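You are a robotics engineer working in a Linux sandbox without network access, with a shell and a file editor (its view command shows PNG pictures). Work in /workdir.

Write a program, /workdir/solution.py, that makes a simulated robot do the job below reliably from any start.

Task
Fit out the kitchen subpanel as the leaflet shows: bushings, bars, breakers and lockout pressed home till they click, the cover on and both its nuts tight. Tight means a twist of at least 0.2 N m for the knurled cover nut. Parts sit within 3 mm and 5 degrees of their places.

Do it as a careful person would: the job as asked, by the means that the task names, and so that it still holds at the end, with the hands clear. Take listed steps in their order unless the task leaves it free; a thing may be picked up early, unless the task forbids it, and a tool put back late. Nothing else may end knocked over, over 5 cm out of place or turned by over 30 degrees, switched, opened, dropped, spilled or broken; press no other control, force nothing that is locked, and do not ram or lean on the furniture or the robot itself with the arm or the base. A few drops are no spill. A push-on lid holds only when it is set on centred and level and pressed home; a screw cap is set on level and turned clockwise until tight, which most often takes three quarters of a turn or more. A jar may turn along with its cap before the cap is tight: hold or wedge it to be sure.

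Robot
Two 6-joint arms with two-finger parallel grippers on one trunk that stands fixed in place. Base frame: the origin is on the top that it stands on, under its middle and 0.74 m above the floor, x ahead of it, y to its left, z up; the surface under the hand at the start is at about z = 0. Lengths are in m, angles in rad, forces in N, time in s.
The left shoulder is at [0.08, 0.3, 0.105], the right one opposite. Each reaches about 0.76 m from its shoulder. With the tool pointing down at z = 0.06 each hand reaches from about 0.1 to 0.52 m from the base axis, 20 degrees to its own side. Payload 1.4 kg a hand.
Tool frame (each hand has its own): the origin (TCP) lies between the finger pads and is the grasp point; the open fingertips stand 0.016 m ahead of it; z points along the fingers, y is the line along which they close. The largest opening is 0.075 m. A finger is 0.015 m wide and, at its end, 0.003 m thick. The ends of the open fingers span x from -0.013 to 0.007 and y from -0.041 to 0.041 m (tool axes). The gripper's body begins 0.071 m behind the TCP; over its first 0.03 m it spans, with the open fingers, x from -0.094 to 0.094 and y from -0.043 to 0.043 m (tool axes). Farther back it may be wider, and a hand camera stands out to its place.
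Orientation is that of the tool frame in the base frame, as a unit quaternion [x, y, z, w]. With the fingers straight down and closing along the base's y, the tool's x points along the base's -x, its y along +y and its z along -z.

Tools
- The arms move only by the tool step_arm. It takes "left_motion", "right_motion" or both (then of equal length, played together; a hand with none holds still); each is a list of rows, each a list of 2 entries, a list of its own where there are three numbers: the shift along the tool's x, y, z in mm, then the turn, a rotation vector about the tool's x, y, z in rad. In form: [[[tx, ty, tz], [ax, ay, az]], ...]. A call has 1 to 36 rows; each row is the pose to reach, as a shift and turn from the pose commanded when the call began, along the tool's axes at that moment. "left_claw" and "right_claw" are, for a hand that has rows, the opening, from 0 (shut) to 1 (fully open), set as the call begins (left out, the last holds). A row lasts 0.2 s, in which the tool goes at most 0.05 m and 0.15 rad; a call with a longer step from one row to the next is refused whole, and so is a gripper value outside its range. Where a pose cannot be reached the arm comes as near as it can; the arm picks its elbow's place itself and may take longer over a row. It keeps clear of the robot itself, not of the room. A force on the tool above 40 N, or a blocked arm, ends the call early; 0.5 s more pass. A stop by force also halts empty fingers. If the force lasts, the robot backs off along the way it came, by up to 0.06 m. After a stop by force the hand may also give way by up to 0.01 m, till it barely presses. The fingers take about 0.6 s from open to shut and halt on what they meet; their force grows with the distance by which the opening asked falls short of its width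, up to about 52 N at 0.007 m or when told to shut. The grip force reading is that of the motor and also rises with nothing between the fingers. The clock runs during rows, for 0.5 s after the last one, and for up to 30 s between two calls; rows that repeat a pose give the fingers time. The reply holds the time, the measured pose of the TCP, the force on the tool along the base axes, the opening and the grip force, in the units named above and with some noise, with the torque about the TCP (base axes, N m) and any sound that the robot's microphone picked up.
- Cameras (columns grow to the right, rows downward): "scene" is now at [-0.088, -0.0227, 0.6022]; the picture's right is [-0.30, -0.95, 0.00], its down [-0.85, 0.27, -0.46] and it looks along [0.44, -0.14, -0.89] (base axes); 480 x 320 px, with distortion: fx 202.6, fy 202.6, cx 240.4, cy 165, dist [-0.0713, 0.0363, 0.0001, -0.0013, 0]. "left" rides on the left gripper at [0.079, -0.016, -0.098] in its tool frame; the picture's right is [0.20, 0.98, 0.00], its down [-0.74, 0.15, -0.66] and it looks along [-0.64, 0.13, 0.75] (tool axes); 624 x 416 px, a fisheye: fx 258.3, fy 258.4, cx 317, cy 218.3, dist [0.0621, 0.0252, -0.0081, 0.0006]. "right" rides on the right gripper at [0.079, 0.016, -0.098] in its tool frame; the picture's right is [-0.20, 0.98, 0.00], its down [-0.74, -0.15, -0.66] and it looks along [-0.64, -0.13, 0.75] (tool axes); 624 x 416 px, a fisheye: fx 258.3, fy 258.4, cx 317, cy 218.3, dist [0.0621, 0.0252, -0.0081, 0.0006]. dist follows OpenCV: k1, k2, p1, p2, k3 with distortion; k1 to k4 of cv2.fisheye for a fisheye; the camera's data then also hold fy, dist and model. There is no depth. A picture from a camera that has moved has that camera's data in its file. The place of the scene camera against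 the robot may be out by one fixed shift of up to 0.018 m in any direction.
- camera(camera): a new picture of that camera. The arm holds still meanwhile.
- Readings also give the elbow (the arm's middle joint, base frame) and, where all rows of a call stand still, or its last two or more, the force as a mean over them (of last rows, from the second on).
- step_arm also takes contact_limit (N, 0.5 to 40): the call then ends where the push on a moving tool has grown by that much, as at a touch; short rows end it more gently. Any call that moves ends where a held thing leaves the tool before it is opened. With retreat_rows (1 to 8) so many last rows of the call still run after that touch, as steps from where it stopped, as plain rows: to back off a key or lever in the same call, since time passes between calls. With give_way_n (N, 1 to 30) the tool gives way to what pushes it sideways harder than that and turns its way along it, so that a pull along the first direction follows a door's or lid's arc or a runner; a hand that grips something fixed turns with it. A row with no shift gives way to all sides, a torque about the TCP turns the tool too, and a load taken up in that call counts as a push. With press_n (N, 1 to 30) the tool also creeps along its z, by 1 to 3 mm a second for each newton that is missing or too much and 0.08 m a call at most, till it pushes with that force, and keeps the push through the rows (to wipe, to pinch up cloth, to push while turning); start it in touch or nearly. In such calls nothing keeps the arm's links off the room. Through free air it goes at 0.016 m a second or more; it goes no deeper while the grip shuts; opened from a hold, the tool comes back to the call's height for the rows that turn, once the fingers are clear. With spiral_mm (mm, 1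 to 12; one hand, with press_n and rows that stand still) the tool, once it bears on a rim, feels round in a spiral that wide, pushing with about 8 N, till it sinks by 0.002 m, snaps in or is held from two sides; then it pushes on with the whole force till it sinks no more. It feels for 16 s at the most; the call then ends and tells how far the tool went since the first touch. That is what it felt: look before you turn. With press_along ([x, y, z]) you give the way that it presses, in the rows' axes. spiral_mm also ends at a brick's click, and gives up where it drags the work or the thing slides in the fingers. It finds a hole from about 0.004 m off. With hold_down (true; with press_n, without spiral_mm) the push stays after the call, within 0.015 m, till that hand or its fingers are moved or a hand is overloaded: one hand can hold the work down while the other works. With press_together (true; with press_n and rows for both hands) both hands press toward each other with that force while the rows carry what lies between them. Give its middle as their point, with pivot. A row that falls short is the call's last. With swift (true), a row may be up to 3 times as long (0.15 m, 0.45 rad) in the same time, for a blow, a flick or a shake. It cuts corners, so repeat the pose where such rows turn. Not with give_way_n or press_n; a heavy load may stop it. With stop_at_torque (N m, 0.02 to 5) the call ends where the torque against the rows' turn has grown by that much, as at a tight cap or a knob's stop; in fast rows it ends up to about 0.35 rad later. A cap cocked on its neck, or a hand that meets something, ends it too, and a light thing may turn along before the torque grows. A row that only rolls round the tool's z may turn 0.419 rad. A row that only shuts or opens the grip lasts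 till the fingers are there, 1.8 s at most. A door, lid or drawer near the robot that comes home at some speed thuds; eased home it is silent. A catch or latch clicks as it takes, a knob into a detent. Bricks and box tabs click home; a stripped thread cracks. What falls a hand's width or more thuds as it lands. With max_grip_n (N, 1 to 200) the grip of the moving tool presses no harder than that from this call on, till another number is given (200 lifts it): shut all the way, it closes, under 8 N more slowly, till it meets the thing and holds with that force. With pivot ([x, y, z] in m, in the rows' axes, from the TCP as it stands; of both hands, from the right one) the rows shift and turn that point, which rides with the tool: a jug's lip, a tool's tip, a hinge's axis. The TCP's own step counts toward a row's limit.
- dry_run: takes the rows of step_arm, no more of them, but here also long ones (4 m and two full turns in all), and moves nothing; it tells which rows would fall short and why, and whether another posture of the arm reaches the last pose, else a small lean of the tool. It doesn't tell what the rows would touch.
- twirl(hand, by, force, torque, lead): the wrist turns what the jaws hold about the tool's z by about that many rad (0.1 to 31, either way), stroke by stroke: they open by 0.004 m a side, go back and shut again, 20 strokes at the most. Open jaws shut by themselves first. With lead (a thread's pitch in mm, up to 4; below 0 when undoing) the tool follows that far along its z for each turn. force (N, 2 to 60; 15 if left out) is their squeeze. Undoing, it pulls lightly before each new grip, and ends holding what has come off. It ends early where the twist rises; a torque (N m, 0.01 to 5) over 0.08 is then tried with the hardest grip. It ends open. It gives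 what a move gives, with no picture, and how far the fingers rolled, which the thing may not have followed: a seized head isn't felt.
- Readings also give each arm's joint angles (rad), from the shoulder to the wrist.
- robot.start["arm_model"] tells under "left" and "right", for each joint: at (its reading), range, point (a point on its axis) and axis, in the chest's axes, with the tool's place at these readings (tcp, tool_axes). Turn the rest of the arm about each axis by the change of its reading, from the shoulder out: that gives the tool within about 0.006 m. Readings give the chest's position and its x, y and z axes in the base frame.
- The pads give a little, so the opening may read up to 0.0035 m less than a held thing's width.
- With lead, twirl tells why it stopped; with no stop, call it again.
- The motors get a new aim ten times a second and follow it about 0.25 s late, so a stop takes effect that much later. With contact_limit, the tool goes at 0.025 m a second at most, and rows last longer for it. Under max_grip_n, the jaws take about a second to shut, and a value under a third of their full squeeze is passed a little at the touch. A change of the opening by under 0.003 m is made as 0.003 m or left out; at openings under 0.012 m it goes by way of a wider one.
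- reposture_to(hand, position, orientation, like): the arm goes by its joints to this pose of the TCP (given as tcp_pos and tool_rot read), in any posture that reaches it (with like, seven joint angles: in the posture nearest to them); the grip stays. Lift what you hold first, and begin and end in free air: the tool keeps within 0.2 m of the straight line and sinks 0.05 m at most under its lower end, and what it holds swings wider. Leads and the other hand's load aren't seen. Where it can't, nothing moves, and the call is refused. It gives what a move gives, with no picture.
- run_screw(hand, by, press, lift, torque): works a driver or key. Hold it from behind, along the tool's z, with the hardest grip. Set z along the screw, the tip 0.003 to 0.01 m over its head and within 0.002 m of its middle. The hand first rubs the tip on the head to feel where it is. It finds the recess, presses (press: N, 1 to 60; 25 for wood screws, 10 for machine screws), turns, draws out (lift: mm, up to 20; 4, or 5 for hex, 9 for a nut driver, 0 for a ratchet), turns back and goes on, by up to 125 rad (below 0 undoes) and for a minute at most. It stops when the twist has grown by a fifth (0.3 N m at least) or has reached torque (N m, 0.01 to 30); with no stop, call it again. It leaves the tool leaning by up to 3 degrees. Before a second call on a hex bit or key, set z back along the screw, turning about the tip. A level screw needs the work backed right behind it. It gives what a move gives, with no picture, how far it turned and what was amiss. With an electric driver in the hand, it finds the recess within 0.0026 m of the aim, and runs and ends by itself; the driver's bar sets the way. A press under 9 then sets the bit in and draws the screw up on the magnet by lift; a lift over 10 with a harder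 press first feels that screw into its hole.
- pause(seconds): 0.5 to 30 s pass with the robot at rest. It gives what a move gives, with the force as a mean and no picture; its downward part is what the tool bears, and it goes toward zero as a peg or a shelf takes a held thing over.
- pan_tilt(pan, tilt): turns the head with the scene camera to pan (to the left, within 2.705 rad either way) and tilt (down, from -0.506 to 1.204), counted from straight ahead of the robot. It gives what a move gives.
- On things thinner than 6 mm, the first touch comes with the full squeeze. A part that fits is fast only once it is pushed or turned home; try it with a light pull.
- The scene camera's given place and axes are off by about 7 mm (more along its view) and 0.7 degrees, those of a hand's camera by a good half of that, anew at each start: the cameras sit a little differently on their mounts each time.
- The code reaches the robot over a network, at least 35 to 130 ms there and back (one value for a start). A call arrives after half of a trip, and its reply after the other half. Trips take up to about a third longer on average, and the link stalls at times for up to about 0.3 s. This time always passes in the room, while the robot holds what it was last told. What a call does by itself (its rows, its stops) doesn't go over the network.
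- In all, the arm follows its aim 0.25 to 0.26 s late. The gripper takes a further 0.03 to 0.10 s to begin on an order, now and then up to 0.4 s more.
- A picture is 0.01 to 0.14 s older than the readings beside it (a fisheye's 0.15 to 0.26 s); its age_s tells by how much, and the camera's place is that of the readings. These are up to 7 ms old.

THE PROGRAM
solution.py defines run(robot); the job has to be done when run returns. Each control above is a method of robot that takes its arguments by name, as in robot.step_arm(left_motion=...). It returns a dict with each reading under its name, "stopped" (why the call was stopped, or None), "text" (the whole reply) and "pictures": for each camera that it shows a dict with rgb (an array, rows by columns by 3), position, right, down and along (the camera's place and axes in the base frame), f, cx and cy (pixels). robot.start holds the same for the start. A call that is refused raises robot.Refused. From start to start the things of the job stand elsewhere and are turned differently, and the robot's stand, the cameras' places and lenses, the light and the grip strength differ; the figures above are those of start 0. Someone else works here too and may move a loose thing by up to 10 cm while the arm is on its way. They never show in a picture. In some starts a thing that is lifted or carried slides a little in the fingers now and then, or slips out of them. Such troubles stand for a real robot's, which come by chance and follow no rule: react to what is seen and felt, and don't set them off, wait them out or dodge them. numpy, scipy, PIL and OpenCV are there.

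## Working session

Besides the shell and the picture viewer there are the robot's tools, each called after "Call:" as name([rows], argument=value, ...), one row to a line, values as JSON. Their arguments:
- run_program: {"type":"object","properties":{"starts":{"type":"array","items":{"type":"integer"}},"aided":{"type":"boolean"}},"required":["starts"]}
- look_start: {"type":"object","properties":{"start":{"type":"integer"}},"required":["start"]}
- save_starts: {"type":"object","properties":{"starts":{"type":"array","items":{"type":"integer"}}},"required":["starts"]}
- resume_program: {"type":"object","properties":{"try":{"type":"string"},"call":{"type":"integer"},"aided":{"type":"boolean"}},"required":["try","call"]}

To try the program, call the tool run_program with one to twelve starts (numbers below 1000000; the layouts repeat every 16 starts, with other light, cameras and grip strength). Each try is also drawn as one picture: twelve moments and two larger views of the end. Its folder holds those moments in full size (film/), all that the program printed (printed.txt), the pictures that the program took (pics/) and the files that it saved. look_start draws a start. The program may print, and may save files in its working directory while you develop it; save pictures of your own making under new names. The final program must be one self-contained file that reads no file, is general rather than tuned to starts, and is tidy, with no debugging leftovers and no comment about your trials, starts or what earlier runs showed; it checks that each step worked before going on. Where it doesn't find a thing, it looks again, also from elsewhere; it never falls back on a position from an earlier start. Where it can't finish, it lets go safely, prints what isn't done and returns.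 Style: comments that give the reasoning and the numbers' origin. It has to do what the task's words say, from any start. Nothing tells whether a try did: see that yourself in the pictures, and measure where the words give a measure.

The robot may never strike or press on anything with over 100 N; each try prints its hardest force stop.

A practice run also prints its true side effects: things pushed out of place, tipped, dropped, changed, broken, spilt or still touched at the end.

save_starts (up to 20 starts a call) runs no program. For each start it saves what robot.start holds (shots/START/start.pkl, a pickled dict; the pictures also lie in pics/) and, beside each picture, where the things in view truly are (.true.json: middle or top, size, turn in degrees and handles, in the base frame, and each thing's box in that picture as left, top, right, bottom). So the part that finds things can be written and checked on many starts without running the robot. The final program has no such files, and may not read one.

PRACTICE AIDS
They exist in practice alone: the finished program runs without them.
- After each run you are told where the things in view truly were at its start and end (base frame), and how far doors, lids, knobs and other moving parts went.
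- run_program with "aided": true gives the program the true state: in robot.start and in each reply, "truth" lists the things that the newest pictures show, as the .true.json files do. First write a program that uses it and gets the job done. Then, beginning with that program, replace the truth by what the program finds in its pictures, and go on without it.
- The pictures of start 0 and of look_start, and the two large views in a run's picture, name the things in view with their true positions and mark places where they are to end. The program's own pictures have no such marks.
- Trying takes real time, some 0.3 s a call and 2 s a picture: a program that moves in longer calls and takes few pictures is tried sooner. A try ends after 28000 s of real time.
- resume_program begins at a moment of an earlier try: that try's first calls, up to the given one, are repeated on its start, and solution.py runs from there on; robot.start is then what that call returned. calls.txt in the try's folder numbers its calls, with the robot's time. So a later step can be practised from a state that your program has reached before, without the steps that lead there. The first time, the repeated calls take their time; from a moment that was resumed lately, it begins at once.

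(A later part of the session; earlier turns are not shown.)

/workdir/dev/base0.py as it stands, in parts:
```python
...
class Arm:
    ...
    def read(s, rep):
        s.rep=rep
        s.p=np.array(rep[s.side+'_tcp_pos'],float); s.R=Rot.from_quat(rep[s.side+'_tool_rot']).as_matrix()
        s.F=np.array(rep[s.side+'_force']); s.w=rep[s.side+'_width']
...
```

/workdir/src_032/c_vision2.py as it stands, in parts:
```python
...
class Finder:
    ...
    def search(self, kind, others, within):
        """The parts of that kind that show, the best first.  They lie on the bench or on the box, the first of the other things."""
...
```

```bash
cd /workdir; cat src/e_arm.py; cat src/g_grasp.py | sed -n 1,130p
```

```text
# ----------------------------------------------------------------------------
# Moving an arm.  All poses here are true poses; the calibration turns them into readings.
# ----------------------------------------------------------------------------

class Trouble(Exception):
    """A step didn't go as planned.  The job looks again and retries."""


def ramp(rows):
    """Fractions of a way that would take `rows` rows at full speed, begun and ended gently."""
    for n in itertools.count(1):
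        steps = np.minimum(np.minimum(np.arange(n), np.arange(n)[::-1]) + 0.7, 2.5) / 2.5
        if steps.sum() >= rows:
            return np.cumsum(steps) / steps.sum()


class Arm:
    ROW_SHIFT, ROW_TURN = 0.04, 0.13  # a little under what one row may do
    STIFFNESS = 3500.0                # N/m, as measured by pressing on the bench

    def __init__(self, robot, side):
        self.robot, self.side, start = robot, side, robot.start
        self.chain = Chain(start["arm_model"][side], np.array(start["chest position"]))
        self.snapped = False  # whether the part at work was last heard to snap home, not to pop out
        self.take(start)
        self.aim = self.reading  # the pose last commanded, from which rows are counted
        self.calibration = Calibration(self.chain, inv(self.reading) @ camera_place(start["pictures"][side]))
        self.bias = np.zeros(6)  # added to the joints' aims against their friction
        self.held = self.grasp = None  # the thing in the fingers, in tool axes, and how it was taken
        self.as_gripped = None         # its pose and its edges at the moment of the grip
        self.aim_guessed = False

    def take(self, reply):
        turn = Rotation.from_quat(reply[self.side + "_tool_rot"]).as_matrix()
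        self.reading = pose(reply[self.side + "_tcp_pos"], turn)
        self.q = self.chain.solve(self.reading)
        self.opening, self.force = reply[self.side + "_width"], np.array(reply[self.side + "_force"])
        self.reply = reply
        self.listen(reply)

    def listen(self, reply):
        for sound in re.findall("snap|click|pop", " ".join(re.findall("^heard.*", reply.get("text", ""), re.M))):
            self.snapped = sound != "pop"

    @property
    def T(self):
        return self.calibration.tool(self.q)

    def solve(self, T):
        return self.calibration.solve(T)

    def slack(self, T):
        return self.chain.slack(self.solve(T))

    def own_room(self, q, opening):
        """The hand's room by its own arm: as the controller reckons it from the readings, and as it truly is."""
        read = self.chain.own_room(q, opening)
        return read if read > 0.03 else min(read, self.chain.own_room(self.chain.solve(self.calibration.tool(q)), opening))

    def look(self):
        reply = self.robot.camera(camera=self.side)
        self.listen(reply)
        if "heard" in reply["text"]: dev_print("  note camera", reply["text"])  #DEV
        pic = reply["pictures"][self.side]
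        view = self.view_of(pic)
        dev_picture(self, pic, view)  #DEV
        return view

    def view_of(self, pic, q=None):
        """The picture as taken from here, or as it would be with the joints at q and the fingers open."""
        T, opening = (self.T, self.opening) if q is None else (self.calibration.tool(q), FULL_OPENING)
        view = View(pic, T @ self.calibration.camera())
        for points in finger_points(opening, SEEN_SKIN) + [np.vstack([SLIDE + (0.01, 0, 0.018), SLIDE - (0, 0, 0.04)])]:
            view.hide(apply(T, points))
        return view

    def find_fingers(self, view):
        """Measures how the camera sits by the dark outline of the empty fingers."""
        P, D = finger_outline(self.opening)
        view = copy.copy(view)
        view.place = self.calibration.given_camera

        def outline(T):
            normals = view.normals(apply(T, P), D @ T[:3, :3].T)[1]
            return P, normals, np.tile((0.7, 0.0, 0.0), (len(P), 1)), np.ones(len(P))

        fits = [view.adjust(pose(np.array(shift) * MM), spread_of(6, 6, 0.4, 0.4), outline, (16, 10, 6, 4, 2, 2))
                for shift in ((0, 0, 0), (5, 0, 0), (-5, 0, 0), (0, 5, 0), (0, -5, 0))]
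        return view, max(fits, key=lambda fit: fit.share)

    def play(self, joints, opening=None, **options):
        """Runs through rows of joint angles.  Returns why it was stopped, or None."""
        if min(map(self.chain.slack, joints)) < min(-0.1, self.chain.slack(self.chain.solve(self.aim)) - 0.05):
            raise Trouble("the way is out of reach")
        poses, most = [self.aim], np.array([0.048, 0.145]) * (3 if options.get("swift") else 1)
        for T in map(self.chain.tool, joints):  # a step that is too long for one row is cut up
            last = poses[-1]
            n = math.ceil(max(1, *np.linalg.norm(twist_to(last, T).reshape(2, 3), axis=1) / most))
            poses += [blend(last, T, (k + 1) / n) for k in range(n)]
        for first in range(1, len(poses), 36):
            twists = [twist_to(self.aim, T) for T in poses[first:first + 36]]
            arguments = {self.side + "_motion": [[list(t[:3] / MM), list(t[3:])] for t in twists], **options}
            if opening is not None:
                arguments[self.side + "_claw"] = float(np.clip(opening / FULL_OPENING, 0, 1))
            try:
                self.take(self.robot.step_arm(**arguments))
            except self.robot.Refused as why:
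                raise Trouble(f"a move was refused: {why}")
            self.aim = poses[first + len(twists) - 1]
            dev_move(self, arguments)  #DEV
            if self.reply["stopped"] or "out of reach" in self.reply["text"]:
                self.aim, self.bias, self.aim_guessed = self.reading, np.zeros(6), False
                return self.reply["stopped"] or "out of reach"
        return None

    def rows_through(self, waypoints, pace=1.0):
        """Rows from the present aim through joint angles, slowing at each."""
        rows, a = [], self.chain.solve(self.aim)
        for b in waypoints:
            poses = [self.chain.tool(q) for q in np.linspace(a, b, 7)]
            steps = np.array([twist_to(A, B) for A, B in zip(poses, poses[1:])]) * 6
            shift, turn = np.linalg.norm(steps[:, :3], axis=1).max(), np.linalg.norm(steps[:, 3:], axis=1).max()
            rows += [a + f * (b - a) for f in ramp(max(shift / self.ROW_SHIFT / pace, turn / self.ROW_TURN))]
            a = b
        return rows

    def rows_to(self, T, pace=0.4):
        """Rows along the straight line to a pose."""
        start = self.calibration.tool(self.chain.solve(self.aim) - self.bias)
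        way = twist_to(start, T)
        rows = max(norm(way[:3]) / self.ROW_SHIFT / pace, norm(way[3:]) / self.ROW_TURN)
        return [self.solve(blend(start, T, f)) + self.bias for f in ramp(rows)]

    def free_move(self, rows, opening=None, rest=1):
        """A move that should touch nothing.  If it is stopped, the arm goes back the way it came.
        Close to its own body the controller may leave it a few mm short, which does no harm."""
        way = np.array([self.q] + rows)
        stopped = self.play(rows + rows[-1:] * rest, opening)
        if stopped and "left the tool" in stopped:  # it may lie on the way back
            raise Trouble(f"the {self.held.kind} has slipped out")
        if stopped and (stopped != "out of reach" or norm(twist_to(self.chain.tool(rows[-1]), self.reading)[:3]) > 10 * MM):
            self.play(list(way[np.abs(way - self.q).max(1).argmin()::-1]))
            raise Trouble(f"the {self.side} arm was stopped: {stopped}")
        # The commanded turn is known, and with it the wrist's lag.  The other joints lag by under 9 mm in free air.
        q = self.chain.solve(pose(self.reading[:3, 3], self.aim[:3, :3]))
        aim = pose(self.chain.tool(np.r_[self.q[:3], q[1:4].sum() - self.q[1:3].sum(), q[4:]])[:3, 3], self.aim[:3, :3])
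        if self.aim_guessed or norm(twist_to(self.aim, aim)[:3]) > 9 * MM and norm(self.force) < 15:
            self.aim, self.aim_guessed = aim, False

    def follow(self, waypoints, opening=None, pace=1.0):
        self.bias = np.zeros(6)
        self.free_move(self.rows_through(waypoints, pace), opening)

    def line(self, T, opening=None, pace=0.4, rest=1):
        self.free_move(self.rows_to(T, pace), opening, rest)

    def settle(self, T, point=(0, 0, 0), within=0.7 * MM):
        """Friction leaves the joints a few mrad short, so their aims are nudged until the given
        point of the tool stands where it should.  Height matters less than place."""
        for _ in range(4):
            off = (apply(T, point) - apply(self.T, point)) * (1, 1, 0.6)
            if norm(off) < within and norm(twist_to(self.T, T)[3:]) < 0.7 * DEG:
                break
            self.bias = np.clip(self.bias + 0.8 * (self.solve(T) - self.q), -0.02, 0.02)
            self.line(T, rest=0)

    def still(self, seconds):
        return [self.chain.solve(self.aim)] * round(seconds / 0.2)

    def grip(self, opening, seconds=1.0, **options):
        """Opens or shuts the fingers where the hand stands."""
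        return self.play(self.still(seconds), opening, **options)

    def press(self, force, rows, down=-UP, **options):
        """Plays the rows while the tool creeps along `down` till it pushes with that force."""
        along = self.chain.tool(rows[0])[:3, :3].T @ down
        if not self.play(rows, press_n=force, press_along=list(along), **options):
            # The creep stays in the commanded pose, by an amount that isn't told.
            sunk = (self.reading[:3, 3] - self.aim[:3, 3]) @ down + max(0, -self.force @ down) / self.STIFFNESS
            self.aim, self.aim_guessed = shifted(self.aim, down * sunk), True

    def nudge(self, shift, **options):
        """Moves the aim, and with it the push if the tool is against something."""
        return self.play([self.chain.solve(shifted(self.aim, shift * f)) for f in (0.4, 0.8, 1, 1)], **options)

    def touch(self, force, most=0.0, down=-UP):
        """Lets the tool creep till it bears on something with that force, or has gone `most` and more.
        In free air it goes at least 1.5 mm a second for each newton."""
        first, seconds = self.reading[:3, 3] @ down, np.clip(most / MM / 3 / force + 0.6, 1.2, 3.0)
        while True:
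            before = self.reading[:3, 3] @ down
            self.press(force, self.still(seconds), down)
            now = self.reading[:3, 3] @ down
            if now - before < 0.7 * MM * force * seconds or now - first > most:
                break
            seconds = 1.0
        # A stop at a touch makes the measured pose the commanded one.  That takes all strain off the
        # hand, so that it doesn't spring aside when it lets go.
        self.nudge(3 * MM * down, contact_limit=1)

    def spheres(self, q, hand):
        """The whole arm at the joint angles q, given the hand's spheres in tool axes."""
        return np.vstack([placed(self.calibration.tool(q), hand), self.chain.spheres(q)])

    def hand(self, opening=None, held=None):
        """The hand's spheres, with those of a thing in it."""
        hand = hand_spheres(self.opening if opening is None else opening, self.calibration.camera())
        if held is None:
            return hand
        points = apply(held.T, held.shape.points[::2])
        return np.vstack([hand, np.c_[points, np.zeros(len(points))]])


# ----------------------------------------------------------------------------
# The job, and how each part can be held.
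# ----------------------------------------------------------------------------

# A part's place in the box, and the heights above it at which the hand stops to look and correct:
# the last is 4 to 5 mm over the first thing that the part can touch.
Step = namedtuple("Step", "kind seat stops")


def step(kind, x, y, z, *stops):
    return Step(kind, flat(x * MM, y * MM, 0, z * MM), [stop * MM for stop in stops])


# The leaflet's pictures 2 to 9, in their order.  Breakers go from left to right, screws to the front.
STEPS = [step("bushing", x, y, FLOOR - 10.5, 16) for x, y in HOLES]
STEPS += [step(kind, x, y, 17, 14) for kind, (x, y) in HOLDERS.items()]
STEPS += [step("main", RAIL_X, 3 * PITCH, RAIL_FLOOR, 50, 16)]
STEPS += [step(kind, RAIL_X, (1.5 - k) * PITCH, RAIL_FLOOR, 62, 16)
          for k, kind in enumerate(("yellow", "blue", "white", "yellow", "yellow", "blue"))]
STEPS += [step("cover", 0, 0, RIM, 34, 18)]
STEPS += [step("nut", x, y, RIM + 3, 16) for x, y in STUDS]
STEPS += [step("lockout", RAIL_X - 10, 3 * PITCH, RAIL_FLOOR + 56, 17)]

# Where along the part's x the pads bear and between which heights (mm), its width there, the ways
# the hand may face (degrees against the part), a cost that ranks the grips, how far each open finger
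# stands off (mm), and whether the fingertips first come to rest on the part at the lower height.
Grip = namedtuple("Grip", "x low top width yaws cost play rests", defaults=(0.0, 8.0, False))
ACROSS_Y, ACROSS_X, ANY_WAY = (0, 180), (90, -90), range(-180, 180, 15)
# Seated breakers are 3 mm apart, too little for a finger, so they go in by the handle.  The tips then
# rest on the top, which carries the push.
NARROW_BREAKER = [Grip(-9, 56, 67, 11.4, ACROSS_Y, 0, 3.5, True), Grip(0, 44, 56, 46, ACROSS_X, 0.6), Grip(0, 44, 56, 24.8, ACROSS_Y, 0.6)]
BAR = [Grip(0, 14.3, 21.6, 10.4, ACROSS_X)]
# In a tight spot a round part is taken higher up with less play, and right by a wall with the pads' front half.
GRIPS = dict(bushing=[Grip(0, 13.5, 21.3, 29, ANY_WAY)] + [Grip(x, 15.5, 21.3, 29, ANY_WAY, 0.3 + x / 10, 4.0) for x in (0, 4)],
             nut=[Grip(0, 4, 13.7, 25, ANY_WAY)] + [Grip(x, 5, 13.7, 25, ANY_WAY, 0.3 + x / 10, 4.0) for x in (0, 4.5)],
             neutral=BAR, ground=BAR, yellow=NARROW_BREAKER, blue=NARROW_BREAKER, white=NARROW_BREAKER,
             main=[Grip(0, 44, 56, 52.6, ACROSS_Y), Grip(-9, 56, 67, 39, ACROSS_Y, 0.2, 3.5, True), Grip(0, 44, 56, 46, ACROSS_X, 0.3)],
             cover=[Grip(-13.1, 10, 30, 13.2, ACROSS_X)],
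             lockout=[Grip(0, 8, 20, 16, ACROSS_X), Grip(0, 8, 20, 46.8, ACROSS_Y, 0.2)])
# To press a part home from above, the fingertips stand on its top in the same way.
PRESSES = dict(bushing=Grip(0, 21.3, 23, 19, ANY_WAY), main=Grip(4, 56, 58, 30, (0,)), lockout=Grip(0, 20, 22, 22, ACROSS_Y),
               **dict.fromkeys(("neutral", "ground"), Grip(0, 21.6, 23.6, 30, ACROSS_Y)),
               **dict.fromkeys(("yellow", "blue", "white"), Grip(0, 56, 58, 17, ACROSS_Y)))
LOW_PARTS = ("bushing", "nut", "lockout") + BARS
PAD = FELT_SKIN[0][FELT_SKIN[0][:, 1] == 0]
RELEASE = 3.0  # mm from each finger to the part after letting go

# hold: the tool in the part's axes once it is gripped; reach: the same while the part still stands.
Grasp = namedtuple("Grasp", "grip hold reach cost")


def grasp_of(grip, yaw, lean, side):
    """Leaning about the line of closing lasts till the part is set down.  Leaning sideways
    lasts only till the pads shut and turn the part square to them."""
    R = hand_down(0, (lean, 0))
    pad = PAD @ R.T
    pad[:, 2] += grip.low * MM - pad[:, 2].min()
    bearing = pad[pad[:, 2] <= grip.top * MM].mean(0)
    tool = pose((-bearing[0], 0, grip.low * MM - (PAD @ R.T)[:, 2].min()), R)
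    middle = pose(UP * bearing[2])
    tipped = raised(middle @ pose(R=rot((side, 0, 0))) @ inv(middle), 0.4 * abs(side) * grip.width * MM)
    along = pose((grip.x * MM, 0, 0))
    facing = flat(0, 0, yaw) @ along if grip.yaws is ANY_WAY else along @ flat(0, 0, yaw)
    return Grasp(grip, facing @ tool, facing @ tipped @ tool, grip.cost + abs(lean) + 3 * abs(side))


GRASPS = {kind: sorted((grasp_of(grip, yaw * DEG, lean, side) for grip in grips for yaw in grip.yaws
                        for lean in (0, 0.1, 0.2, 0.3, 0.4, 0.5, 0.6, 0.7, 0.78, -0.1, -0.2, -0.3, -0.4, -0.5)
                        for side in ((0,) if grip.yaws is ANY_WAY or grip.rests else (0, 0.1, -0.1, 0.2, -0.2, 0.3, -0.3))),
                       key=lambda grasp: grasp.cost) for kind, grips in GRIPS.items()}


def opening_for(grip, play):
    return min((grip.width + 2 * play) * MM, FULL_OPENING)


def blocked(arm, T, point, things):
    """Whether something stands between a point and the camera of a hand at T."""
    sight = np.linspace(point, apply(T, arm.calibration.camera()[:3, 3]), 24)[3:]
    return clearance(np.c_[sight, np.full(len(sight), 4 * MM)], things, MM) < 0


def awkwardness(arm, T, opening, things, spare=0.0, margin=1.0):
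    """A cost for having the hand at T and `spare` above it; infinite if it doesn't reach or fit.
    A plan keeps the full margins, so that there is a part of them left when it is carried out."""
    q = arm.solve(T)
    if min(arm.chain.slack(q), arm.slack(raised(T, spare))) < SLACK * max(margin, 0.55):
        return np.inf
    spheres = arm.spheres(q, arm.hand(opening))
    gap = min(clearance(spheres, things, 8 * MM), lowest(spheres[spheres[:, 3] > 0]))
    if 0 < gap < 8 * MM:  # the cover juts out, so there may be less room on the way down
        gap = min(clearance(spheres + (0, 0, h, 0), things, gap) for h in (0.015, 0.03))
    own = min(arm.own_room(arm.solve(raised(T, h)), opening) - 0.3 * h for h in (0, 0.014)) if q[1] > 1.2 else np.inf
    if gap < 1.5 * MM * margin or own < 3 * MM * margin:
        return np.inf
    tight = 0.5 * (1 - gap / (8 * MM)) + max(0, 1 - own / (14 * MM))
    stretched = max(0, q[2] + 0.65) * (q[3] < 0.05)  # a wrist bent far down on a straighter elbow lags by degrees
    return tight + 0.1 * abs(q[5]) + stretched + 0.4 * blocked(arm, T, apply(T, TIPS), things)


def best_place(arm, kind, hold, grip, places, things, spare, margin=1.0):
    """The handiest of the places for a part held that way: a cost and the place."""
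    return min(((awkwardness(arm, T @ hold, opening_for(grip, RELEASE), things, spare, margin), T) for T in places),
               key=lambda option: option[0])


def ferrying(grasp):
    """Setting a part down and taking it again is as bad as a grasp that leans by this much."""
    return 0.8


def shunning(part, T):
    """A cost for going at a part much as in a try that has failed."""
    return sum(max(0, 0.8 - norm(twist_to(T, tried)[3:]) * 1.3) for tried in part.shunned)


def best_grasp(arm, part, others, then, under=np.inf):
    """The cheapest grasp of a part, or None.  `then` tells the cost of what is to follow it."""
    best = None
    for grasp in pinches(arm, part.kind, tuple(part.T[2, :3].round(2))) if tilt_of(part.T) > 0.35 else GRASPS[part.kind]:
        if grasp.cost > under:
            break
        T = part.T @ grasp.reach
        cost = grasp.cost + awkwardness(arm, T, opening_for(grasp.grip, grasp.grip.play), others, 6 * MM) + shunning(part, T)
        if cost < under and (cost := cost + then(grasp) + blocked(arm, raised(T, 20 * MM), part.middle, others)) < under:
            best, under = grasp._replace(cost=cost), cost
    return best
```

```bash
cd /workdir; cat src/c_vision2.py; cat src/h_world.py
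```

```text
# ----------------------------------------------------------------------------
# Finding: patches of a thing's colour give places to try; there its whole
# colouring is matched for a rough pose, which the edge fit then has to confirm.
# ----------------------------------------------------------------------------

BENCH = np.array([(0.0, -0.8), (0.75, 0.48)])  # the bench top ahead of the robot: least and greatest x, y

# For each kind: the colour that gives it away, that patch's middle and width (mm), the angle after
# which it looks the same (degrees), and how far its middle may be from where the patch seems to be.
Mark = namedtuple("Mark", "colour middle width period span")
MARKS = dict(box=Mark("green", (-30, -52, 22), 30, 360, 30), cover=Mark("label", (-68, 0, 3), 30, 360, 24),
             bushing=Mark("orange", (0, 0, 16), 26, 0, 9), nut=Mark("brass", (0, 0, 9), 22, 0, 9),
             neutral=Mark("white", (0, 0, 10), 14, 180, 33), ground=Mark("green", (0, 0, 8), 14, 180, 33),
             lockout=Mark("red", (0, 0, 14), 20, 180, 21), main=Mark("black", (0, 0, 40), 50, 360, 30),
             yellow=Mark("yellow", (0, 0, 51), 24, 360, 21), blue=Mark("blue", (0, 0, 51), 24, 360, 21),
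             white=Mark("white", (0, 0, 40), 28, 360, 30))
BREAKERS, BARS = ("main", "yellow", "blue", "white"), ("neutral", "ground")
# How a fallen part may lean on something: by these angles (rad) toward its own x, and toward its own y.
LEANING = dict(bushing=((0.45, 2.5), ()), nut=((0.45, 0.9), ()), cover=((0.22, -0.22), (0.2, -0.2)), lockout=((0.7,), (0.4, 0.9)),
               **dict.fromkeys(BARS, ((0.7, 2.3), (0.25, 0.55))),
               **dict.fromkeys(BREAKERS, ((0.35, 0.8, -0.35, -0.8), (0.5, 0.8, 1.1, -0.5, -0.8, -1.1))))
FEW = 28  # fewer edge points than this can't tell whether a thing is there


def grid(xs, ys):
    return np.stack(np.meshgrid(xs, ys, indexing="ij"), -1).reshape(-1, 2)


def on_bench(xy):
    return ((xy >= BENCH[0]) & (xy <= BENCH[1])).all(-1)


def overlap(thing, others):
    """Whether the thing's core, or the foot under it, lies where another thing already is."""
    core = apply(thing.T, thing.shape.middle + np.outer((-0.6, -0.3, 0, 0.3, 0.6), thing.shape.half * (1, 1, 0))) + UP * 4 * MM
    foot = core[:0] if thing.kind == "cover" else core * (1, 1, 0)  # the cover is wide enough to lean over other things
    return any(other.distance(np.vstack([core, foot + UP * max(other.foot + MM, thing.foot + 4 * MM * (thing.foot > 9 * MM))])).min()
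               < (15 if other.kind == "leaflet" else 2) * MM for other in others)


def touches(thing, others, within):
    return any(a.distance(apply(b.T, b.shape.points)).min() < within for other in others for a, b in ((other, thing), (thing, other))
               if norm(other.middle - thing.middle) < other.shape.radius + thing.shape.radius)


def same_places(kind, T):
    """The poses that a part may have at the place T."""
    period = MARKS[kind].period or 15
    return [T @ flat(0, 0, yaw * DEG) for yaw in range(0, 360, period)]


def nearest_rest(kind, T):
    """The pose T in the axes that suit its nearest way to lie, and that way's entry in RESTS."""
    places = same_places(kind, T) if MARKS[kind].period else [T @ flat(0, 0, math.atan2(T[2, 1], T[2, 0]) * (abs(T[2, 2]) < 0.99))]
    return max(((S, *rest) for S in places for rest in RESTS[kind]), key=lambda option: round(option[0][2, :3] @ option[1], 6))


def settled(kind, T):
    """A part's fitted pose, levelled if it is within 8 degrees of one of its ways to lie."""
    (T, up, _), middle = nearest_rest(kind, T), pose(SHAPES[kind].middle)
    return T @ middle @ pose(R=turn_onto(up, T[2, :3])) @ inv(middle) if T[2, :3] @ up > 0.99 else T


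def across(middle, way):
    return np.array([[np.add(middle, (0, y, 0)) + np.multiply(way, s) for s in np.linspace(-7.2, 7.2, 15)] for y in np.linspace(-17, 17, 9)]) * MM


# Upside down, a bushing or a lockout has nearly the same outline, but shows a dark groove where it should be plain.
# For each face that tells: its normal, lines across it, whether it has a groove, and the depth in log brightness
# that lies midway between what plain and grooved faces show.
TELLING = dict(bushing=[(UP, np.array([np.linspace((7, 0, 21.3), (14.3, 0, 21.3), 12) @ rot(UP * a * DEG) for a in range(0, 360, 20)]) * MM, False, 0.033)],
               lockout=[(UP * s, across((0, 0, 10 + 10 * s), (1, 0, 0)), s < 0, 0.18) for s in (1, -1)]
               + [((s, 0, 0), across((8 * s, 0, 10), UP), False, 0.18) for s in (1, -1)])


def balanced(view):
    """The view's picture with its brightness and colour cast taken out; the bench's wood is the standard."""
    rgb = cv2.GaussianBlur(view.rgb, (0, 0), 0.7)
    spots = np.c_[grid(*np.linspace(*BENCH, 90).T), np.zeros(90 * 90)]
    u, v = view.pixel(spots[view.shows(spots)]).round().astype(int).T
    # A camera's cast may be larger than the step from grey to wood, so these two commonest hues are sought as a pair.
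    hues, casts = tint(rgb[::12, ::12][view.free[::12, ::12] > 0])[:, 1:], grid(*[np.arange(-0.6, 0.61, 0.04)] * 2)
    wood, grey = ((cdist(casts + tint(COLOURS[colour])[1:], hues) < 0.08).sum(1) for colour in ("wood", "rim"))
    hue = tint(COLOURS["wood"])[1:] + casts[np.argmax(wood * (grey + 5))]
    wood = rgb[v, u][np.linalg.norm(tint(rgb[v, u])[:, 1:] - hue, axis=1) < 0.11]
    return rgb * (np.divide(COLOURS["wood"], np.median(wood, axis=0)) if len(wood) > 50 else 1)


class Finder:
    """Looks for things in one view.  After an upset they needn't stand upright, nor on the bench."""

    def __init__(self, view, upset=False):
        self.view, self.upset, self.tint, self.maps = view, upset, tint(balanced(view)), {}

    def likeness(self, colour):
        """From 0 to 1 for each pixel: how well it passes for that material, lit or in shade.
        Saturation changes with the light far more than hue does."""
        def like(rgb):
            level, a, b = tint(rgb)
            strength = math.hypot(a, b)
            light, x, y = np.moveaxis(self.tint, -1, 0)
            # Darker white would be grey; the lockout's hollow is in deep shade.
            darkest = level - dict(white=0.3, paper=0.3, red=1.5).get(colour, 0.6)
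            # Bare metal and a fallen breaker's side mirror the lamps.
            brightest = level + (0.75 if colour == "mirror" or colour == "black" and self.upset else 0.3)
            off = ((light - np.clip(light, darkest, brightest)) / 0.12) ** 2 \
                + (((a * x + b * y) / strength - strength) / (0.05 + 0.19 * strength)) ** 2 \
                + ((a * y - b * x) / strength / (0.05 + 0.06 * strength)) ** 2
            return np.float32(1 / (1 + (off / 3) ** 2))

        if colour not in self.maps:
            # From above, the ground bar's green is a rim under 2 mm wide, which the lens blends with the wood beside it.
            blends = (0, 0.2, 0.35, 0.45) if colour == "green" else (0,)
            self.maps[colour] = np.max([like(np.average([COLOURS[colour], COLOURS["wood"]], 0, (1 - f, f))) for f in blends], 0)
        return self.maps[colour]

    def evidence(self, colour, X):
        """For each point: up to 1 where it shows in that colour, down to -1 where bare wood shows, 0 if hidden."""
        if ("evidence", colour) not in self.maps:
            own = self.likeness(colour)
            wood = self.likeness("wood")
            self.maps["evidence", colour] = (own - 0.3 * (1 - own) - 0.7 * wood * (1 - own)) * self.view.free
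        uv = self.view.pixel(X).astype(np.float32)
        return cv2.remap(self.maps["evidence", colour], uv, None, cv2.INTER_LINEAR, borderValue=0)

    def patches(self, kind, others, most=6, within=np.inf):
        """Middles of the clearest patches of the kind's colour that none of the other things explains."""
        mark, cell = MARKS[kind], 4 * MM
        xs, ys = (np.arange(a, b, cell) for a, b in BENCH.T)
        X = np.c_[grid(xs, ys), np.full(len(xs) * len(ys), mark.middle[2] * MM)]
        level = np.zeros(len(X), np.float32)
        eye = self.view.place[:3, 3]
        possible = np.linalg.norm(X - eye, axis=1) < within
        if mark.colour == "white":  # beyond the bench there is wall, as pale as a part
            possible &= on_bench((eye + (X - eye) * eye[2] / (eye[2] - X[0, 2]))[:, :2] - (0, 0.02))
        for other in others * (mark.colour == "black"):  # an arm's shoulder is as dark as the main breaker
            possible &= (other.kind != "pedestal") | (np.linalg.norm((X - other.T[:3, 3])[:, :2], axis=1) > 0.18)
        seen = np.flatnonzero(self.view.shows(X) & possible)
        uv = self.view.pixel(X[seen])
        u, v = uv.round().astype(int).T
        level[seen] = self.likeness(mark.colour)[v, u] * (1 - 0.7 * self.likeness("wood")[v, u])
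        coloured = level[seen] > 0.15
        if coloured.any():
            explained = self.view.trace(others, uv[coloured]).thing >= 0
            if self.upset:  # only what has about the same colour explains a patch, give or take some pixels
                explained = np.any([np.linalg.norm((self.view.trace(others, uv[coloured] + d).tint - tint(COLOURS[mark.colour])) * (0.4, 1, 1), axis=1) < 0.4
                                    for d in grid((-4, 0, 4), (-4, 0, 4))], axis=0) & explained
            level[seen[coloured]] *= ~explained
        level = cv2.GaussianBlur(level.reshape(len(xs), len(ys)), (0, 0), 0.35 * mark.width * MM / cell).ravel()
        found = []
        while len(found) < most and level.max() > 0.17:
            found.append(X[level.argmax()])
            level[np.linalg.norm(X - found[-1], axis=1) < (mark.span + mark.width / 2) * MM] = 0
        return found

    def pattern(self, thing, others):
        """Points on the thing's visible skin and just outside its outline, in its own axes, by colour."""
        view, eye = self.view, self.view.place[:3, 3]
        uv = view.pixel(apply(thing.T, thing.shape.points))
        cell = max(1.0, np.sqrt(np.ptp(uv, axis=0).prod() / (3000 if thing.shape.radius > 0.1 else 350)))
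        us, vs = (np.arange(a - 2.5 * cell, b + 2.5 * cell, cell) for a, b in zip(uv.min(0), uv.max(0)))
        uv = grid(us, vs)
        hits, clear = view.trace([thing] + others, uv), view.trace([thing], uv).thing < 0
        skin = hits.thing == 0
        ring = clear & (hits.thing < 0) & (cv2.dilate(np.uint8(skin).reshape(len(us), -1), np.ones((5, 5))).ravel() > 0)
        depth = np.where(skin, hits.depth, norm(thing.middle - eye))
        P = apply(inv(thing.T), eye + view.rays(uv) * depth[:, None])
        colours = np.array([s.colour for s in thing.shape.solids])[hits.solid * skin]
        return {c: P[skin & (colours == c)] for c in set(colours[skin])}, P[ring]

    def match(self, thing, others, shifts):
        """How well the thing's colouring fits at each level shift of its pose, from -1 to 1."""
        (skin, ring), key = self.pattern(thing, others), MARKS[thing.kind].colour
        if not skin:
            return np.full(len(shifts), -1.0)
        total, weights = 0, 0
        for colour, P in skin.items():  # a small patch of its own colour tells more than its size
            weight = np.sqrt(len(P)) * (2 if colour == key else 1)
            total += weight * self.evidence(colour, apply(thing.T, P[::1 + len(P) // 150]) + shifts[:, None]).mean(1)
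            weights += weight
        if len(ring) == 0:
            return total / weights
        spill = self.evidence(key, apply(thing.T, ring[::1 + len(ring) // 150]) + shifts[:, None])
        return total / weights - np.maximum(spill, 0).mean(1)

    def poses_at(self, kind, patch, others, turns=None, rest=np.eye(4)):
        """The likeliest poses, each with its match, of a thing that lies like `rest` with its mark in line with that patch."""
        mark, eye = MARKS[kind], self.view.place[:3, 3]
        spot, period = apply(rest, np.array(mark.middle) * MM), mark.period if abs(rest[2, 2]) > 0.99 else 360
        patch = eye + (patch - eye) * (spot[2] - eye[2]) / (patch[2] - eye[2])
        steps = np.linspace(-1, 1, 11) * mark.span * MM
        shifts = np.c_[grid(steps, steps), np.zeros(len(steps) ** 2)]
        found = []
        for yaw in np.arange(-period / 2, period / 2 + 1e-3 * (not period), 12) * DEG if turns is None else turns:
            T = flat(*(patch - rot(UP * yaw) @ spot)[:2], yaw) @ rest
            scores = self.match(Thing(kind, T), others, shifts)
            found.append((scores.max(), yaw, shifted(T, shifts[scores.argmax()])))
        best = []
        for score, yaw, T in sorted(found, key=lambda f: -f[0]):
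            if all(abs(wrap(yaw - other, (period or 360) * DEG)) > 20 * DEG for _, other, _ in best):
                best.append((score, yaw, T))
        return [(score, T) for score, _, T in best[:3] if score > best[0][0] - 0.15]

    def confirm(self, kind, T, others, reaches=(7, 5, 3, 2, 2)):
        """Fits the edges from a rough pose.  Returns a mark out of 1 for edges and colouring, and the fit."""
        thing = Thing(kind, T)
        spread = spread_of(6, 3, 8 if thing.tipped or thing.foot > 12 * MM else 1, 10)
        fit = self.view.fit(thing, others, spread_for(T, spread), reaches)
        match = self.match(Thing(kind, fit.T), others, np.zeros((1, 3)))[0] if fit.count >= FEW else 0.0
        return (2 * fit.share + match) / 3 * np.clip(match / 0.25, 0, 1), fit

    def belied(self, kind, T, others):
        """From 0 to 1: how plainly the face that is seen most squarely isn't the one that it should be."""
        sight = unit(self.view.place[:3, 3] - apply(T, SHAPES[kind].middle)) @ T[:3, :3]
        normal, lines, grooved, depth = max(TELLING[kind], key=lambda face: sight @ face[0])
        X = apply(T, lines.reshape(-1, 3))
        uv = self.view.pixel(X)
        shown = self.view.shows(X) & (self.view.trace([Thing(kind, T)] + others, uv).thing == 0)
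        light = map_coordinates(self.view.light, uv.T[::-1], order=1, mode="nearest").reshape(len(lines), -1)[shown.reshape(len(lines), -1).all(1)]
        if sight @ normal < 0.45 or len(light) < 4:
            return 0.0
        banks = np.minimum(np.maximum.accumulate(light, 1), np.maximum.accumulate(light[:, ::-1], 1)[:, ::-1])
        groove = np.clip((np.median((banks - light).max(1)) / depth - 0.7) / 0.6, 0, 1)
        return 1 - groove if grooved else groove

    def doubt(self, kind, T, others):
        """What to take off a pose's mark.  Most parts land upright, all but the nearly square lockout;
        few stay aslant, none with nothing to lean on, and none is sunk in the bench or in another thing."""
        if not self.upset or kind not in RESTS:
            return 0.0
        thing, (T, up, turns) = Thing(kind, T), nearest_rest(kind, T)
        aslant = 0 if T[2, :3] @ up > 0.97 else 0.04 if touches(thing, others, 4 * MM) else 0.15
        sunk = 0.02 * max(0, -thing.foot / MM - 5) + 0.15 * overlap(thing, others)
        return (0.02 if kind == "lockout" else 0.05) * turns + aslant + sunk + 0.25 * (kind in TELLING and self.belied(kind, T, others))

    def best_of(self, kind, poses, others):
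        """The best of several rough poses.  Shadows mislead the rough pose of a fallen part, so the best three get a wider try."""
        tried = sorted(((self.confirm(kind, T, others), T) for T in poses), key=lambda t: -t[0][0])
        wider = [self.confirm(kind, T, others, (14, 10, 7, 5, 3, 2, 2)) for (mark, _), T in tried[:3] if self.upset and mark > 0.35]
        return max([first for first, _ in tried] + wider, key=lambda t: t[0] - self.doubt(kind, t[1].T, others), default=(0.0, None))

    def best_at(self, kind, patch, others):
        """The best pose of a part whose mark is in line with that patch.  After an upset it may lie in any way on
        whatever is under it; failing that, it may lean on something, or lie on the box's rim or in one of its holes."""
        def best_lying(ups, grounds):
            found = [self.poses_at(kind, patch, others, rest=raised(laid(kind, turn_onto(up, UP)), z)) for up in ups for z in grounds]
            least = max(0.05, max(poses[0][0] for poses in found) - 0.3)
            return self.best_of(kind, [T for poses in found for match, T in poses[:2 if self.upset else 3] if match > least], others)

        def worth(tried):
            return tried[0] - self.doubt(kind, tried[1].T, others) if tried[1] else -1

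        if not self.upset:
            return best_lying([UP], [0])
        eye, ups = self.view.place[:3, 3], [up for up, _ in RESTS[kind]]
        hit = self.view.trace(others, self.view.pixel(patch[None]))
        ground = max(0, eye[2] + hit.depth[0] * unit(patch - eye)[2])
        tried = [best_lying(ups, [ground])]
        if -1 < worth(tried[0]) < 0.8:
            toward_x, toward_y = LEANING[kind]
            leaning = [(math.sin(a), 0, math.cos(a)) for a in toward_x] + [(0, math.sin(a), math.cos(a)) for a in toward_y]
            grounds = [z * MM for z in (0, FLOOR - 10.5, RIM) if abs(z * MM - ground) > 4 * MM and others[0].distance(patch[None]) < 0.06]
            tried += [best_lying(leaning, [z]) for z in {0, ground}] + [best_lying(ups, [z]) for z in grounds]
        return max(tried, key=worth)

    def face(self, thing, others):
        """A breaker's ends differ only by its handle and screw, so the evidence of views is added up."""
        if thing.kind in BREAKERS and thing.facing < 0.25:
            (mark, fit), (turned, other) = (self.confirm(thing.kind, thing.T @ flat(0, 0, a), others) for a in (0, np.pi))
            thing.facing += (mark - turned) * min(1.0, fit.count / 200) ** 2
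            if thing.facing < 0:
                thing.T, thing.facing = other.T, -thing.facing

    def refind(self, thing, others):
        """Whether a known thing is there (above 0) or gone (below 0), and its fit.  From one posture to the next it
        seems to move some mm.  In shade its colours may fail to match, so many good edges will do alone."""
        def surety(tried):
            mark, fit = tried
            return max(min(mark - 0.42, fit.share - 0.45), (fit.share - 0.72) if fit.count >= 45 else -1)

        kind, best = thing.kind, self.confirm(thing.kind, thing.T, others)
        patch = apply(thing.T, np.array(MARKS[kind].middle) * MM)
        if surety(best) < 0.2:
            turns = np.array([-12, 0, 12] if MARKS[kind].period or thing.tipped else [0]) * DEG
            poses = self.poses_at(kind, patch, others, turns, raised(thing.T, -thing.foot * (thing.foot < 9 * MM)))
            best = max([best] + [self.confirm(kind, T, others) for _, T in poses], key=surety)
        doubt = self.doubt(kind, best[1].T, others)
        if thing.unsure or doubt > 0.2:
            mark, fit = other = self.best_at(kind, patch, others)
            if fit and surety(other) > 0:
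                alike = kind == "lockout" and abs(fit.T[:3, 2] @ best[1].T[:3, 2]) > 0.9  # only its hollow can tell these apart
                best = other if mark - self.doubt(kind, fit.T, others) - best[0] + doubt > (0.12 if alike else 0.02) else best
        return surety(best), best[1]

    def search(self, kind, others, within):
        """The parts of that kind that show, the best first.  They lie on the bench or on the box, the first of the other things."""
        # In the many ways that it may have fallen, a pale part fits a scrap of paper too, but with under 85 edge points.
        found, least = [], 85 if self.upset and MARKS[kind].colour in ("white", "black") else 45
        for patch in self.patches(kind, others, within=within):
            things = [thing for _, thing in found]
            if self.view.trace(things, self.view.pixel(patch[None]) + grid((-3, 3), (-3, 3))).thing.max() >= 0:
                continue
            mark, fit = self.best_at(kind, patch, others + things)
            if mark > 0.56 and fit.count >= least and not overlap(thing := Thing(kind, fit.T), others + things) \
                    and mark - self.doubt(kind, fit.T, others) > 0.5 and (abs(thing.foot) < 12 * MM or touches(thing, others[:1], 6 * MM)):
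                found.append((mark, thing))
        return [thing for _, thing in sorted(found, key=lambda f: -f[0])]

    def leaflet(self, box):
        """The leaflet stands behind the box: its pale lower margin, with wood before and beside it."""
        slant = SHAPES["leaflet"].lean
        edge = [(0, y, z) for y in np.linspace(-0.2, 0.2, 30) for z in (0.003, 0.009)]
        sides = [(0, y, z) for y in (-0.207, -0.2, 0.2, 0.207) for z in np.linspace(0.01, 0.25, 14)]
        around = [(x, y, 0) for y in np.linspace(-0.22, 0.22, 30) for x in (-0.006, -0.018)]
        around += [(0, y, z) for y in (-0.23, -0.217, 0.217, 0.23) for z in np.linspace(0.0, 0.1, 12)]
        places = apply(box.T, np.c_[grid(np.arange(0.11, 0.31, 0.005), np.arange(-0.2, 0.12, 0.006)), np.zeros(40 * 54)])
        hidden = copy.copy(self.view)
        hidden.free = self.view.free.copy()
        hidden.hide(apply(box.T, box.shape.points), 1)
        paper = (self.likeness("paper") * (self.tint[..., 0] > tint(COLOURS["wood"])[0]) - self.likeness("wood")) * hidden.free
        best = (-np.inf, None)
        for yaw in yaw_of(box.T) + np.arange(-25, 26, 2.5) * DEG:
            inner, outer = (cv2.remap(paper, self.view.pixel(np.array(P) @ slant @ rot(UP * yaw).T + places[:, None])
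                                      .astype(np.float32), None, cv2.INTER_LINEAR).mean(1) for P in (edge + sides, around))
            k = (inner - outer).argmax()
            best = max(best, (inner[k] - outer[k], flat(*places[k, :2], yaw)), key=lambda b: b[0])
        return best


# ----------------------------------------------------------------------------
# What is known about the bench.
# ----------------------------------------------------------------------------

NEAR = 0.42  # beyond this distance from a hand's camera a part is too few pixels to trust


def upright(T):
    return flat(T[0, 3], T[1, 3], yaw_of(T), T[2, 3])


class World:
    def __init__(self, arms):
        self.robot_parts = [Thing("mast", np.eye(4))] + [Thing("pedestal", pose(arm.chain.base)) for arm in arms]
        self.box = self.leaflet = None
        self.fitted, self.loose = [], []  # the steps done, and the parts that stand about
        self.upset = False                # something has gone wrong, so parts may have fallen

    def fixed(self):
        return [thing for thing in (self.box, self.leaflet) if thing] + self.robot_parts

    def things(self, but=None):
        return self.fixed() + [part for part in self.loose if part is not but]

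    def of_kind(self, kind):
        return [part for part in self.loose if part.kind == kind]

    def in_box(self, part):
        return (np.abs(apply(inv(self.box.T), part.middle)[:2]) < (0.09, 0.125)).all()

    def add_to_box(self, done):
        """From now on the part counts as a piece of the box."""
        self.fitted.append(done)
        solids = [s._replace(lo=s.lo + step.seat[:3, 3], hi=s.hi + step.seat[:3, 3])
                  for step in self.fitted for s in SHAPES[step.kind].solids]
        self.box = Thing("box", self.box.T, Shape(box_solids() + solids, 4 * MM))

    def missing(self, held=()):
        """The kinds of which fewer are known than the job still needs."""
        kinds = [step.kind for step in STEPS if not any(step is done for done in self.fitted)]
        # The gaudy kinds first: once known, they can't be taken for pale or dark ones.
        order = ("yellow", "blue", "bushing", "lockout", "ground", "cover", "white", "main", "neutral", "nut")
        return [kind for kind in order if len(self.of_kind(kind)) + held.count(kind) < kinds.count(kind)]

    def first_sight_of_box(self, view, turns):
        """The best fit of the box in a view whose camera may be centimetres and degrees off."""
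        finder, best = Finder(view), Fit(None, None, 0.0, 0)
        guesses = [g for patch in finder.patches("box", [], 3) for g in finder.poses_at("box", patch, [], turns)]
        mark = pose(np.array(MARKS["box"].middle) * MM)
        for _, T in sorted(guesses, key=lambda guess: -guess[0])[:3]:
            if not view.lens.fisheye:
                fits = [view.fit(Thing("box", T), [], spread_of(15, 2, 0.7, 5), (4, 3, 2, 2))]
            else:
                starts = [T @ mark @ pose(R=rot(np.array(tilt) * DEG)) @ inv(mark)
                          for tilt in ((0, 0, 0), (4, 0, 0), (-4, 0, 0), (0, 4, 0), (0, -4, 0))]
                fits = (view.fit(Thing("box", S), [], spread_of(20, 15, 5, 5), (16, 16, 12, 8, 5, 3, 2, 2)) for S in starts)
            for fit in fits:
                if fit.count > 150 and fit.share > best.share:
                    best = fit
                if best.share > 0.62:
                    return best
        return best if best.share > 0.5 else None

    def see_box(self, arm, view, held=()):
        """Where the box seems to be in this view, which also goes into the arm's calibration."""
        for reaches in ((8, 5, 3, 2, 2), (20, 14, 10, 6, 4, 2, 2)):
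            fit = view.fit(self.box, self.things()[1:] + list(held), spread_of(6, 6, 1.5, 1.5), reaches)
            dev_print("    box", round(fit.share, 2), fit.count, (twist_to(self.box.T, fit.T) * TW).round(1))  #DEV
            if fit.share > 0.5 and fit.count > 80:
                arm.calibration.note_box(arm.q, view, fit)
                return fit.T
        return None

    @staticmethod
    def note(part, finder, others):
        finder.face(part, others)
        part.T, part.seen_in = settled(part.kind, part.T), finder.view

    def update(self, view, held=()):
        """Refits the loose parts in view, forgets those that are gone and seeks those not known."""
        finder, eye, held = Finder(view, self.upset), view.place[:3, 3], list(held)
        if self.leaflet:
            fit = view.fit(self.leaflet, self.things()[:1] + self.loose, spread_of(8, 2, 0.3, 2), (8, 5, 3, 2))
            if fit.share > 0.5 and fit.count > 30 and norm(self.leaflet.middle - eye) < NEAR:
                self.leaflet.T = upright(fit.T)
        for part in sorted(self.loose, key=lambda part: norm(part.middle - eye)):
            distance, others = norm(part.middle - eye), self.things(part) + held
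            if distance > NEAR or len(view.outline(part, others)[0]) < FEW + 4:
                continue
            surety, fit = finder.refind(part, others)
            dev_print("    see", part.kind, round(surety, 2), round(fit.share, 2), fit.count, round(distance, 2), (twist_to(part.T, fit.T) * TW).round(1)) if surety < 0.08 else 0  #DEV
            if surety > 0:
                part.T = fit.T
                self.note(part, finder, others)
            if surety < -0.12 and fit.share < 0.55 or part.kind in BARS and overlap(part, self.of_kind("cover")):
                self.loose.remove(part)  # the cover's white strip can pass for a bar
        for kind in self.missing([thing.kind for thing in held]):
            for part in finder.search(kind, self.things() + held, NEAR):
                if kind in self.missing([thing.kind for thing in held]):
                    self.note(part, finder, self.things() + held)
                    part.unsure = self.upset
                    self.loose.append(part)
                    dev_print("    new", kind, part.T[:3, 3].round(3), round(yaw_of(part.T) / DEG), "up", part.T[2, :3].round(2), round(part.foot / MM, 1))  #DEV
```

```bash
cd /workdir; ls runs 2>/dev/null | tail -3; ls | head -30; cat dev/sum.py | head -60; cat dev/e15.py
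```

```text
037_start238
037_start240
037_start241
__pycache__
dev
pics
runs
shots
solution.py
src
src_013
src_019
src_025
src_026
src_028
src_031
src_032
start0
tmp
import sys,glob,re
# sum.py run... : the noteworthy lines;  sum.py run a b : all lines (but noise) between times a and b
def clean(l):
    l=re.sub(r",? ?'stops so far[^']*'","",l.rstrip())
    if 'note' in l and (l.endswith('None []') or 'changed by as much' in l): return None
    l=l.replace('; the commanded pose is now the measured one','').replace(' (right hand)','').replace(' (the readings are from after the stop)','').replace('hand out of reach, approached as far as the arm can','OOR')
    return re.sub(r'  +',' ',l)
args=sys.argv[1:]
span=None
if len(args)==3 and args[1].isdigit() and '_' in args[0]: span=(int(args[1]),int(args[2])); args=args[:1]
for r in args:
  for d in sorted(glob.glob(f'/workdir/runs/{r}'+('' if '_' in r else '*'))):
    print('##',d.split('/')[-1]); head=None; n=0
    for l in open(d+'/dev.txt'):
        l=clean(l)
        if not l: continue
        if span:
            m=re.match(r'\[(\d+)s',l)
            if not m or span[0]<=int(m.group(1))<=span[1]: print(l[:210])
            continue
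        if '=====' in l: head=' '.join(l.split('=====')[1].split()[:2]); n=0; continue
        if 'DONE' in l and l.endswith('1'): continue
        if not re.search(r'TROUBLE|SLID|note|lowered \((?!0, 0)|aside|Trace|Error|on top|DONE|UNSEEN|GAVE UP|FINISHED|raked|File|DROPPED|  new |set down at',l) or re.search(r"heard: (snap|click)'\]$|torque",l): continue
        n+=1
        if n>int(__import__("os").environ.get("N",14)) and not re.search('GAVE|FINISHED|Error|File',l): continue
        print((f'<{head}> ' if head else '   ')+l[:140]); head=None
import traceback
RESUME=None
ATTEMPTS=1
def run(robot):
    job=Job(Counting(robot)); _JOB[0]=job; job.dev_things=lambda: job.world.things()
    try:
        job.get_ready()
        for k in (4,5):
            stp=STEPS[k]; dev_print('=====',k,stp.kind); arm=job.right; world=job.world
            try:
                job.fetch(stp)
                places = same_places(stp.kind, world.box.T @ stp.seat)
                cost, seat = best_place(arm, stp.kind, inv(arm.held.T), arm.grasp.grip, places, job.obstacles(arm), stp.stops[-1], 0.3)
                dev_tag('rail')
                for dx,h in ((0.045,0.04),(0.055,0.028),(0.075,0.04)):
                    goal=above(arm, shifted(seat,world.box.T[:3,0]*dx) @ inv(arm.held.T), h, arm.held.T[:3, 3])
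                    try: job.go(arm,goal); arm.look(); dev_print('rail',dx,h)
                    except Trouble as t: dev_print('rail no',dx,h,t)
                job.do(stp)
            except MISHAPS as t:
                dev_print('GAVE UP',t if isinstance(t,Trouble) else traceback.format_exc()); break
    except Exception: dev_print(traceback.format_exc())
    finally: dev_save(job.robot.start)
```

```bash
cd /workdir; cat > /tmp/bars.py <<'E'
import sys,glob,re
for r in sys.argv[1:]:
  for d in sorted(glob.glob(f'/workdir/runs/{r}*')):
    cur=None; out=[]
    try: lines=open(d+'/dev.txt').read().split('\n')
    except: continue
    for l in lines:
        if '=====' in l:
            cur=l.split('=====')[1].split()[1]; 
            if cur in('neutral','ground'): out.append('\n  '+cur[0]+':')
        if cur in('neutral','ground'):
            m=re.search(r'lowered (\(.*?\)) \[(.*?)\]',l)
            if m:
                v=m.group(2).split(); out.append(f"[{v[0]},{v[1]},z{v[2]},t{v[3]}]")
            if 'TROUBLE' in l: out.append('TR')
            if 'on top' in l: out.append('TOP')
            if 'DONE' in l: out.append('ok')
    print(d.split('/')[-1],' '.join(out)[:900])
E
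python /tmp/bars.py 036 037
```

```text
036_start1046 
  n: [-0.3,1.4,z1.8,t0.5] ok 
  g: [-0.2,0.6,z4.7,t0.7] ok
036_start233 
  n: [-0.,-0.8,z2.4,t-1.2] ok 
  g: [-0.2,-0.6,z3.4,t-0.] ok
036_start234 
  n: [0.,0.7,z3.8,t0.1] ok 
  g: [-0.3,-0.7,z3.2,t-0.2] ok
036_start235 
  n: [0.,1.8,z0.8,t0.5] ok 
  g: [-0.,0.4,z1.4,t0.2] ok
036_start236 
  n: [0.1,-0.5,z3.,t-0.3] ok 
  g: [0.,-0.3,z2.3,t-0.5] ok
036_start237 
  n: TR TR TR TR [-0.,-0.4,z4.1,t-1.4] TOP TR TR TR TR
036_start238 
  n: [-0.6,2.2,z3.6,t0.6] ok 
  g: [0.7,-1.7,z2.7,t-0.1] ok
036_start239 
  n: [-0.5,2.9,z1.9,t0.7] ok 
  g: [0.8,-1.6,z3.2,t-0.5] ok
036_start240 
  n: [-0.4,2.7,z1.9,t0.4] ok 
  g: [-1.,0.7,z1.4,t0.] ok
036_start241 
  n: [-1.,0.5,z4.7,t3.2] [-1.6,-4.7,z5.4,t0.4] [-1.1,-3.9,z5.7,t-0.1] [-2.,-0.6,z6.1,t-0.] [-0.4,-3.2,z6.6,t-0.2] [-1.8,6.5,z6.8,t1.5] [-1.2,-5.6,z5.9,t0.3] [-1.,2.7,z6.4,t0.3] [-0.9,-5.,z5.7,t0.1] [-1.3,2.3,z6.,t0.7] [-1.4,-3.8,z5.7,t-0.7] TR [0.,2.9,z3.4,t3.] [-0.8,-3.9,z3.2,t-0.1] TOP TR TR TR TR TR TR TR
036_start242 
  n: TR [-0.4,0.2,z2.8,t0.1] ok 
  g: [-0.2,0.4,z2.5,t0.4] ok
036_start243 
  n: [1.,-0.2,z6.,t-2.7] [0.6,3.2,z3.7,t-0.5] ok 
  g: [0.1,0.1,z2.4,t-0.2] ok
037_start222 
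  n: [0.2,2.8,z3.9,t0.3] ok 
  g: [0.3,-0.6,z2.9,t0.] ok
037_start225 
  n: [0.1,1.7,z4.,t0.1] ok 
  g: [-0.4,-1.1,z4.2,t-0.4] ok
037_start226 
  n:
037_start232 
  n: [-0.5,0.3,z3.9,t-3.2] [0.4,4.4,z2.5,t0.4] ok 
  g: [-0.8,3.4,z2.7,t1.3] ok
037_start237 
  n: [0.4,0.2,z2.3,t-0.3] ok 
  g: [0.4,-3.,z5.6,t-2.9] [0.3,2.6,z6.6,t1.4] [0.4,-3.4,z5.7,t-2.4] [0.4,-2.9,z6.9,t-0.8] [0.6,-2.9,z6.4,t-1.9] [-0.2,7.6,z8.2,t1.6] [0.1,-8.8,z8.2,t-2.8] [-0.2,-3.1,z7.4,t-0.4] [-0.1,-4.3,z7.2,t-1.5] [0.2,2.4,z9.,t0.6] [-0.1,-3.9,z7.9,t-0.6] TR
037_start238 
  n: [0.5,3.4,z5.3,t-1.2] [0.4,3.1,z3.6,t0.4] ok 
  g: [0.8,-0.2,z3.2,t0.1] ok
037_start240 
  n: [0.6,-1.2,z4.2,t-0.2] ok 
  g: [0.6,-0.8,z2.7,t-0.1] ok
037_start241 
  n: [1.2,0.4,z2.2,t0.4] ok 
  g: [-1.,1.9,z3.3,t4.8] [-0.4,-2.5,z6.,t-2.3] [-0.8,1.7,z6.1,t2.4] [-1.,-2.7,z7.2,t-2.2] [-0.3,2.5,z7.4,t2.4] [0.,-2.7,z8.3,t-1.5] [0.3,8.1,z9.5,t3.6] [-0.5,2.9,z7.9,t0.8] [-0.5,3.3,z8.2,t0.4] [-0.7,-4.3,z9.1,t-1.6] [3.1,4.2,z11.6,t2.6] TR
```

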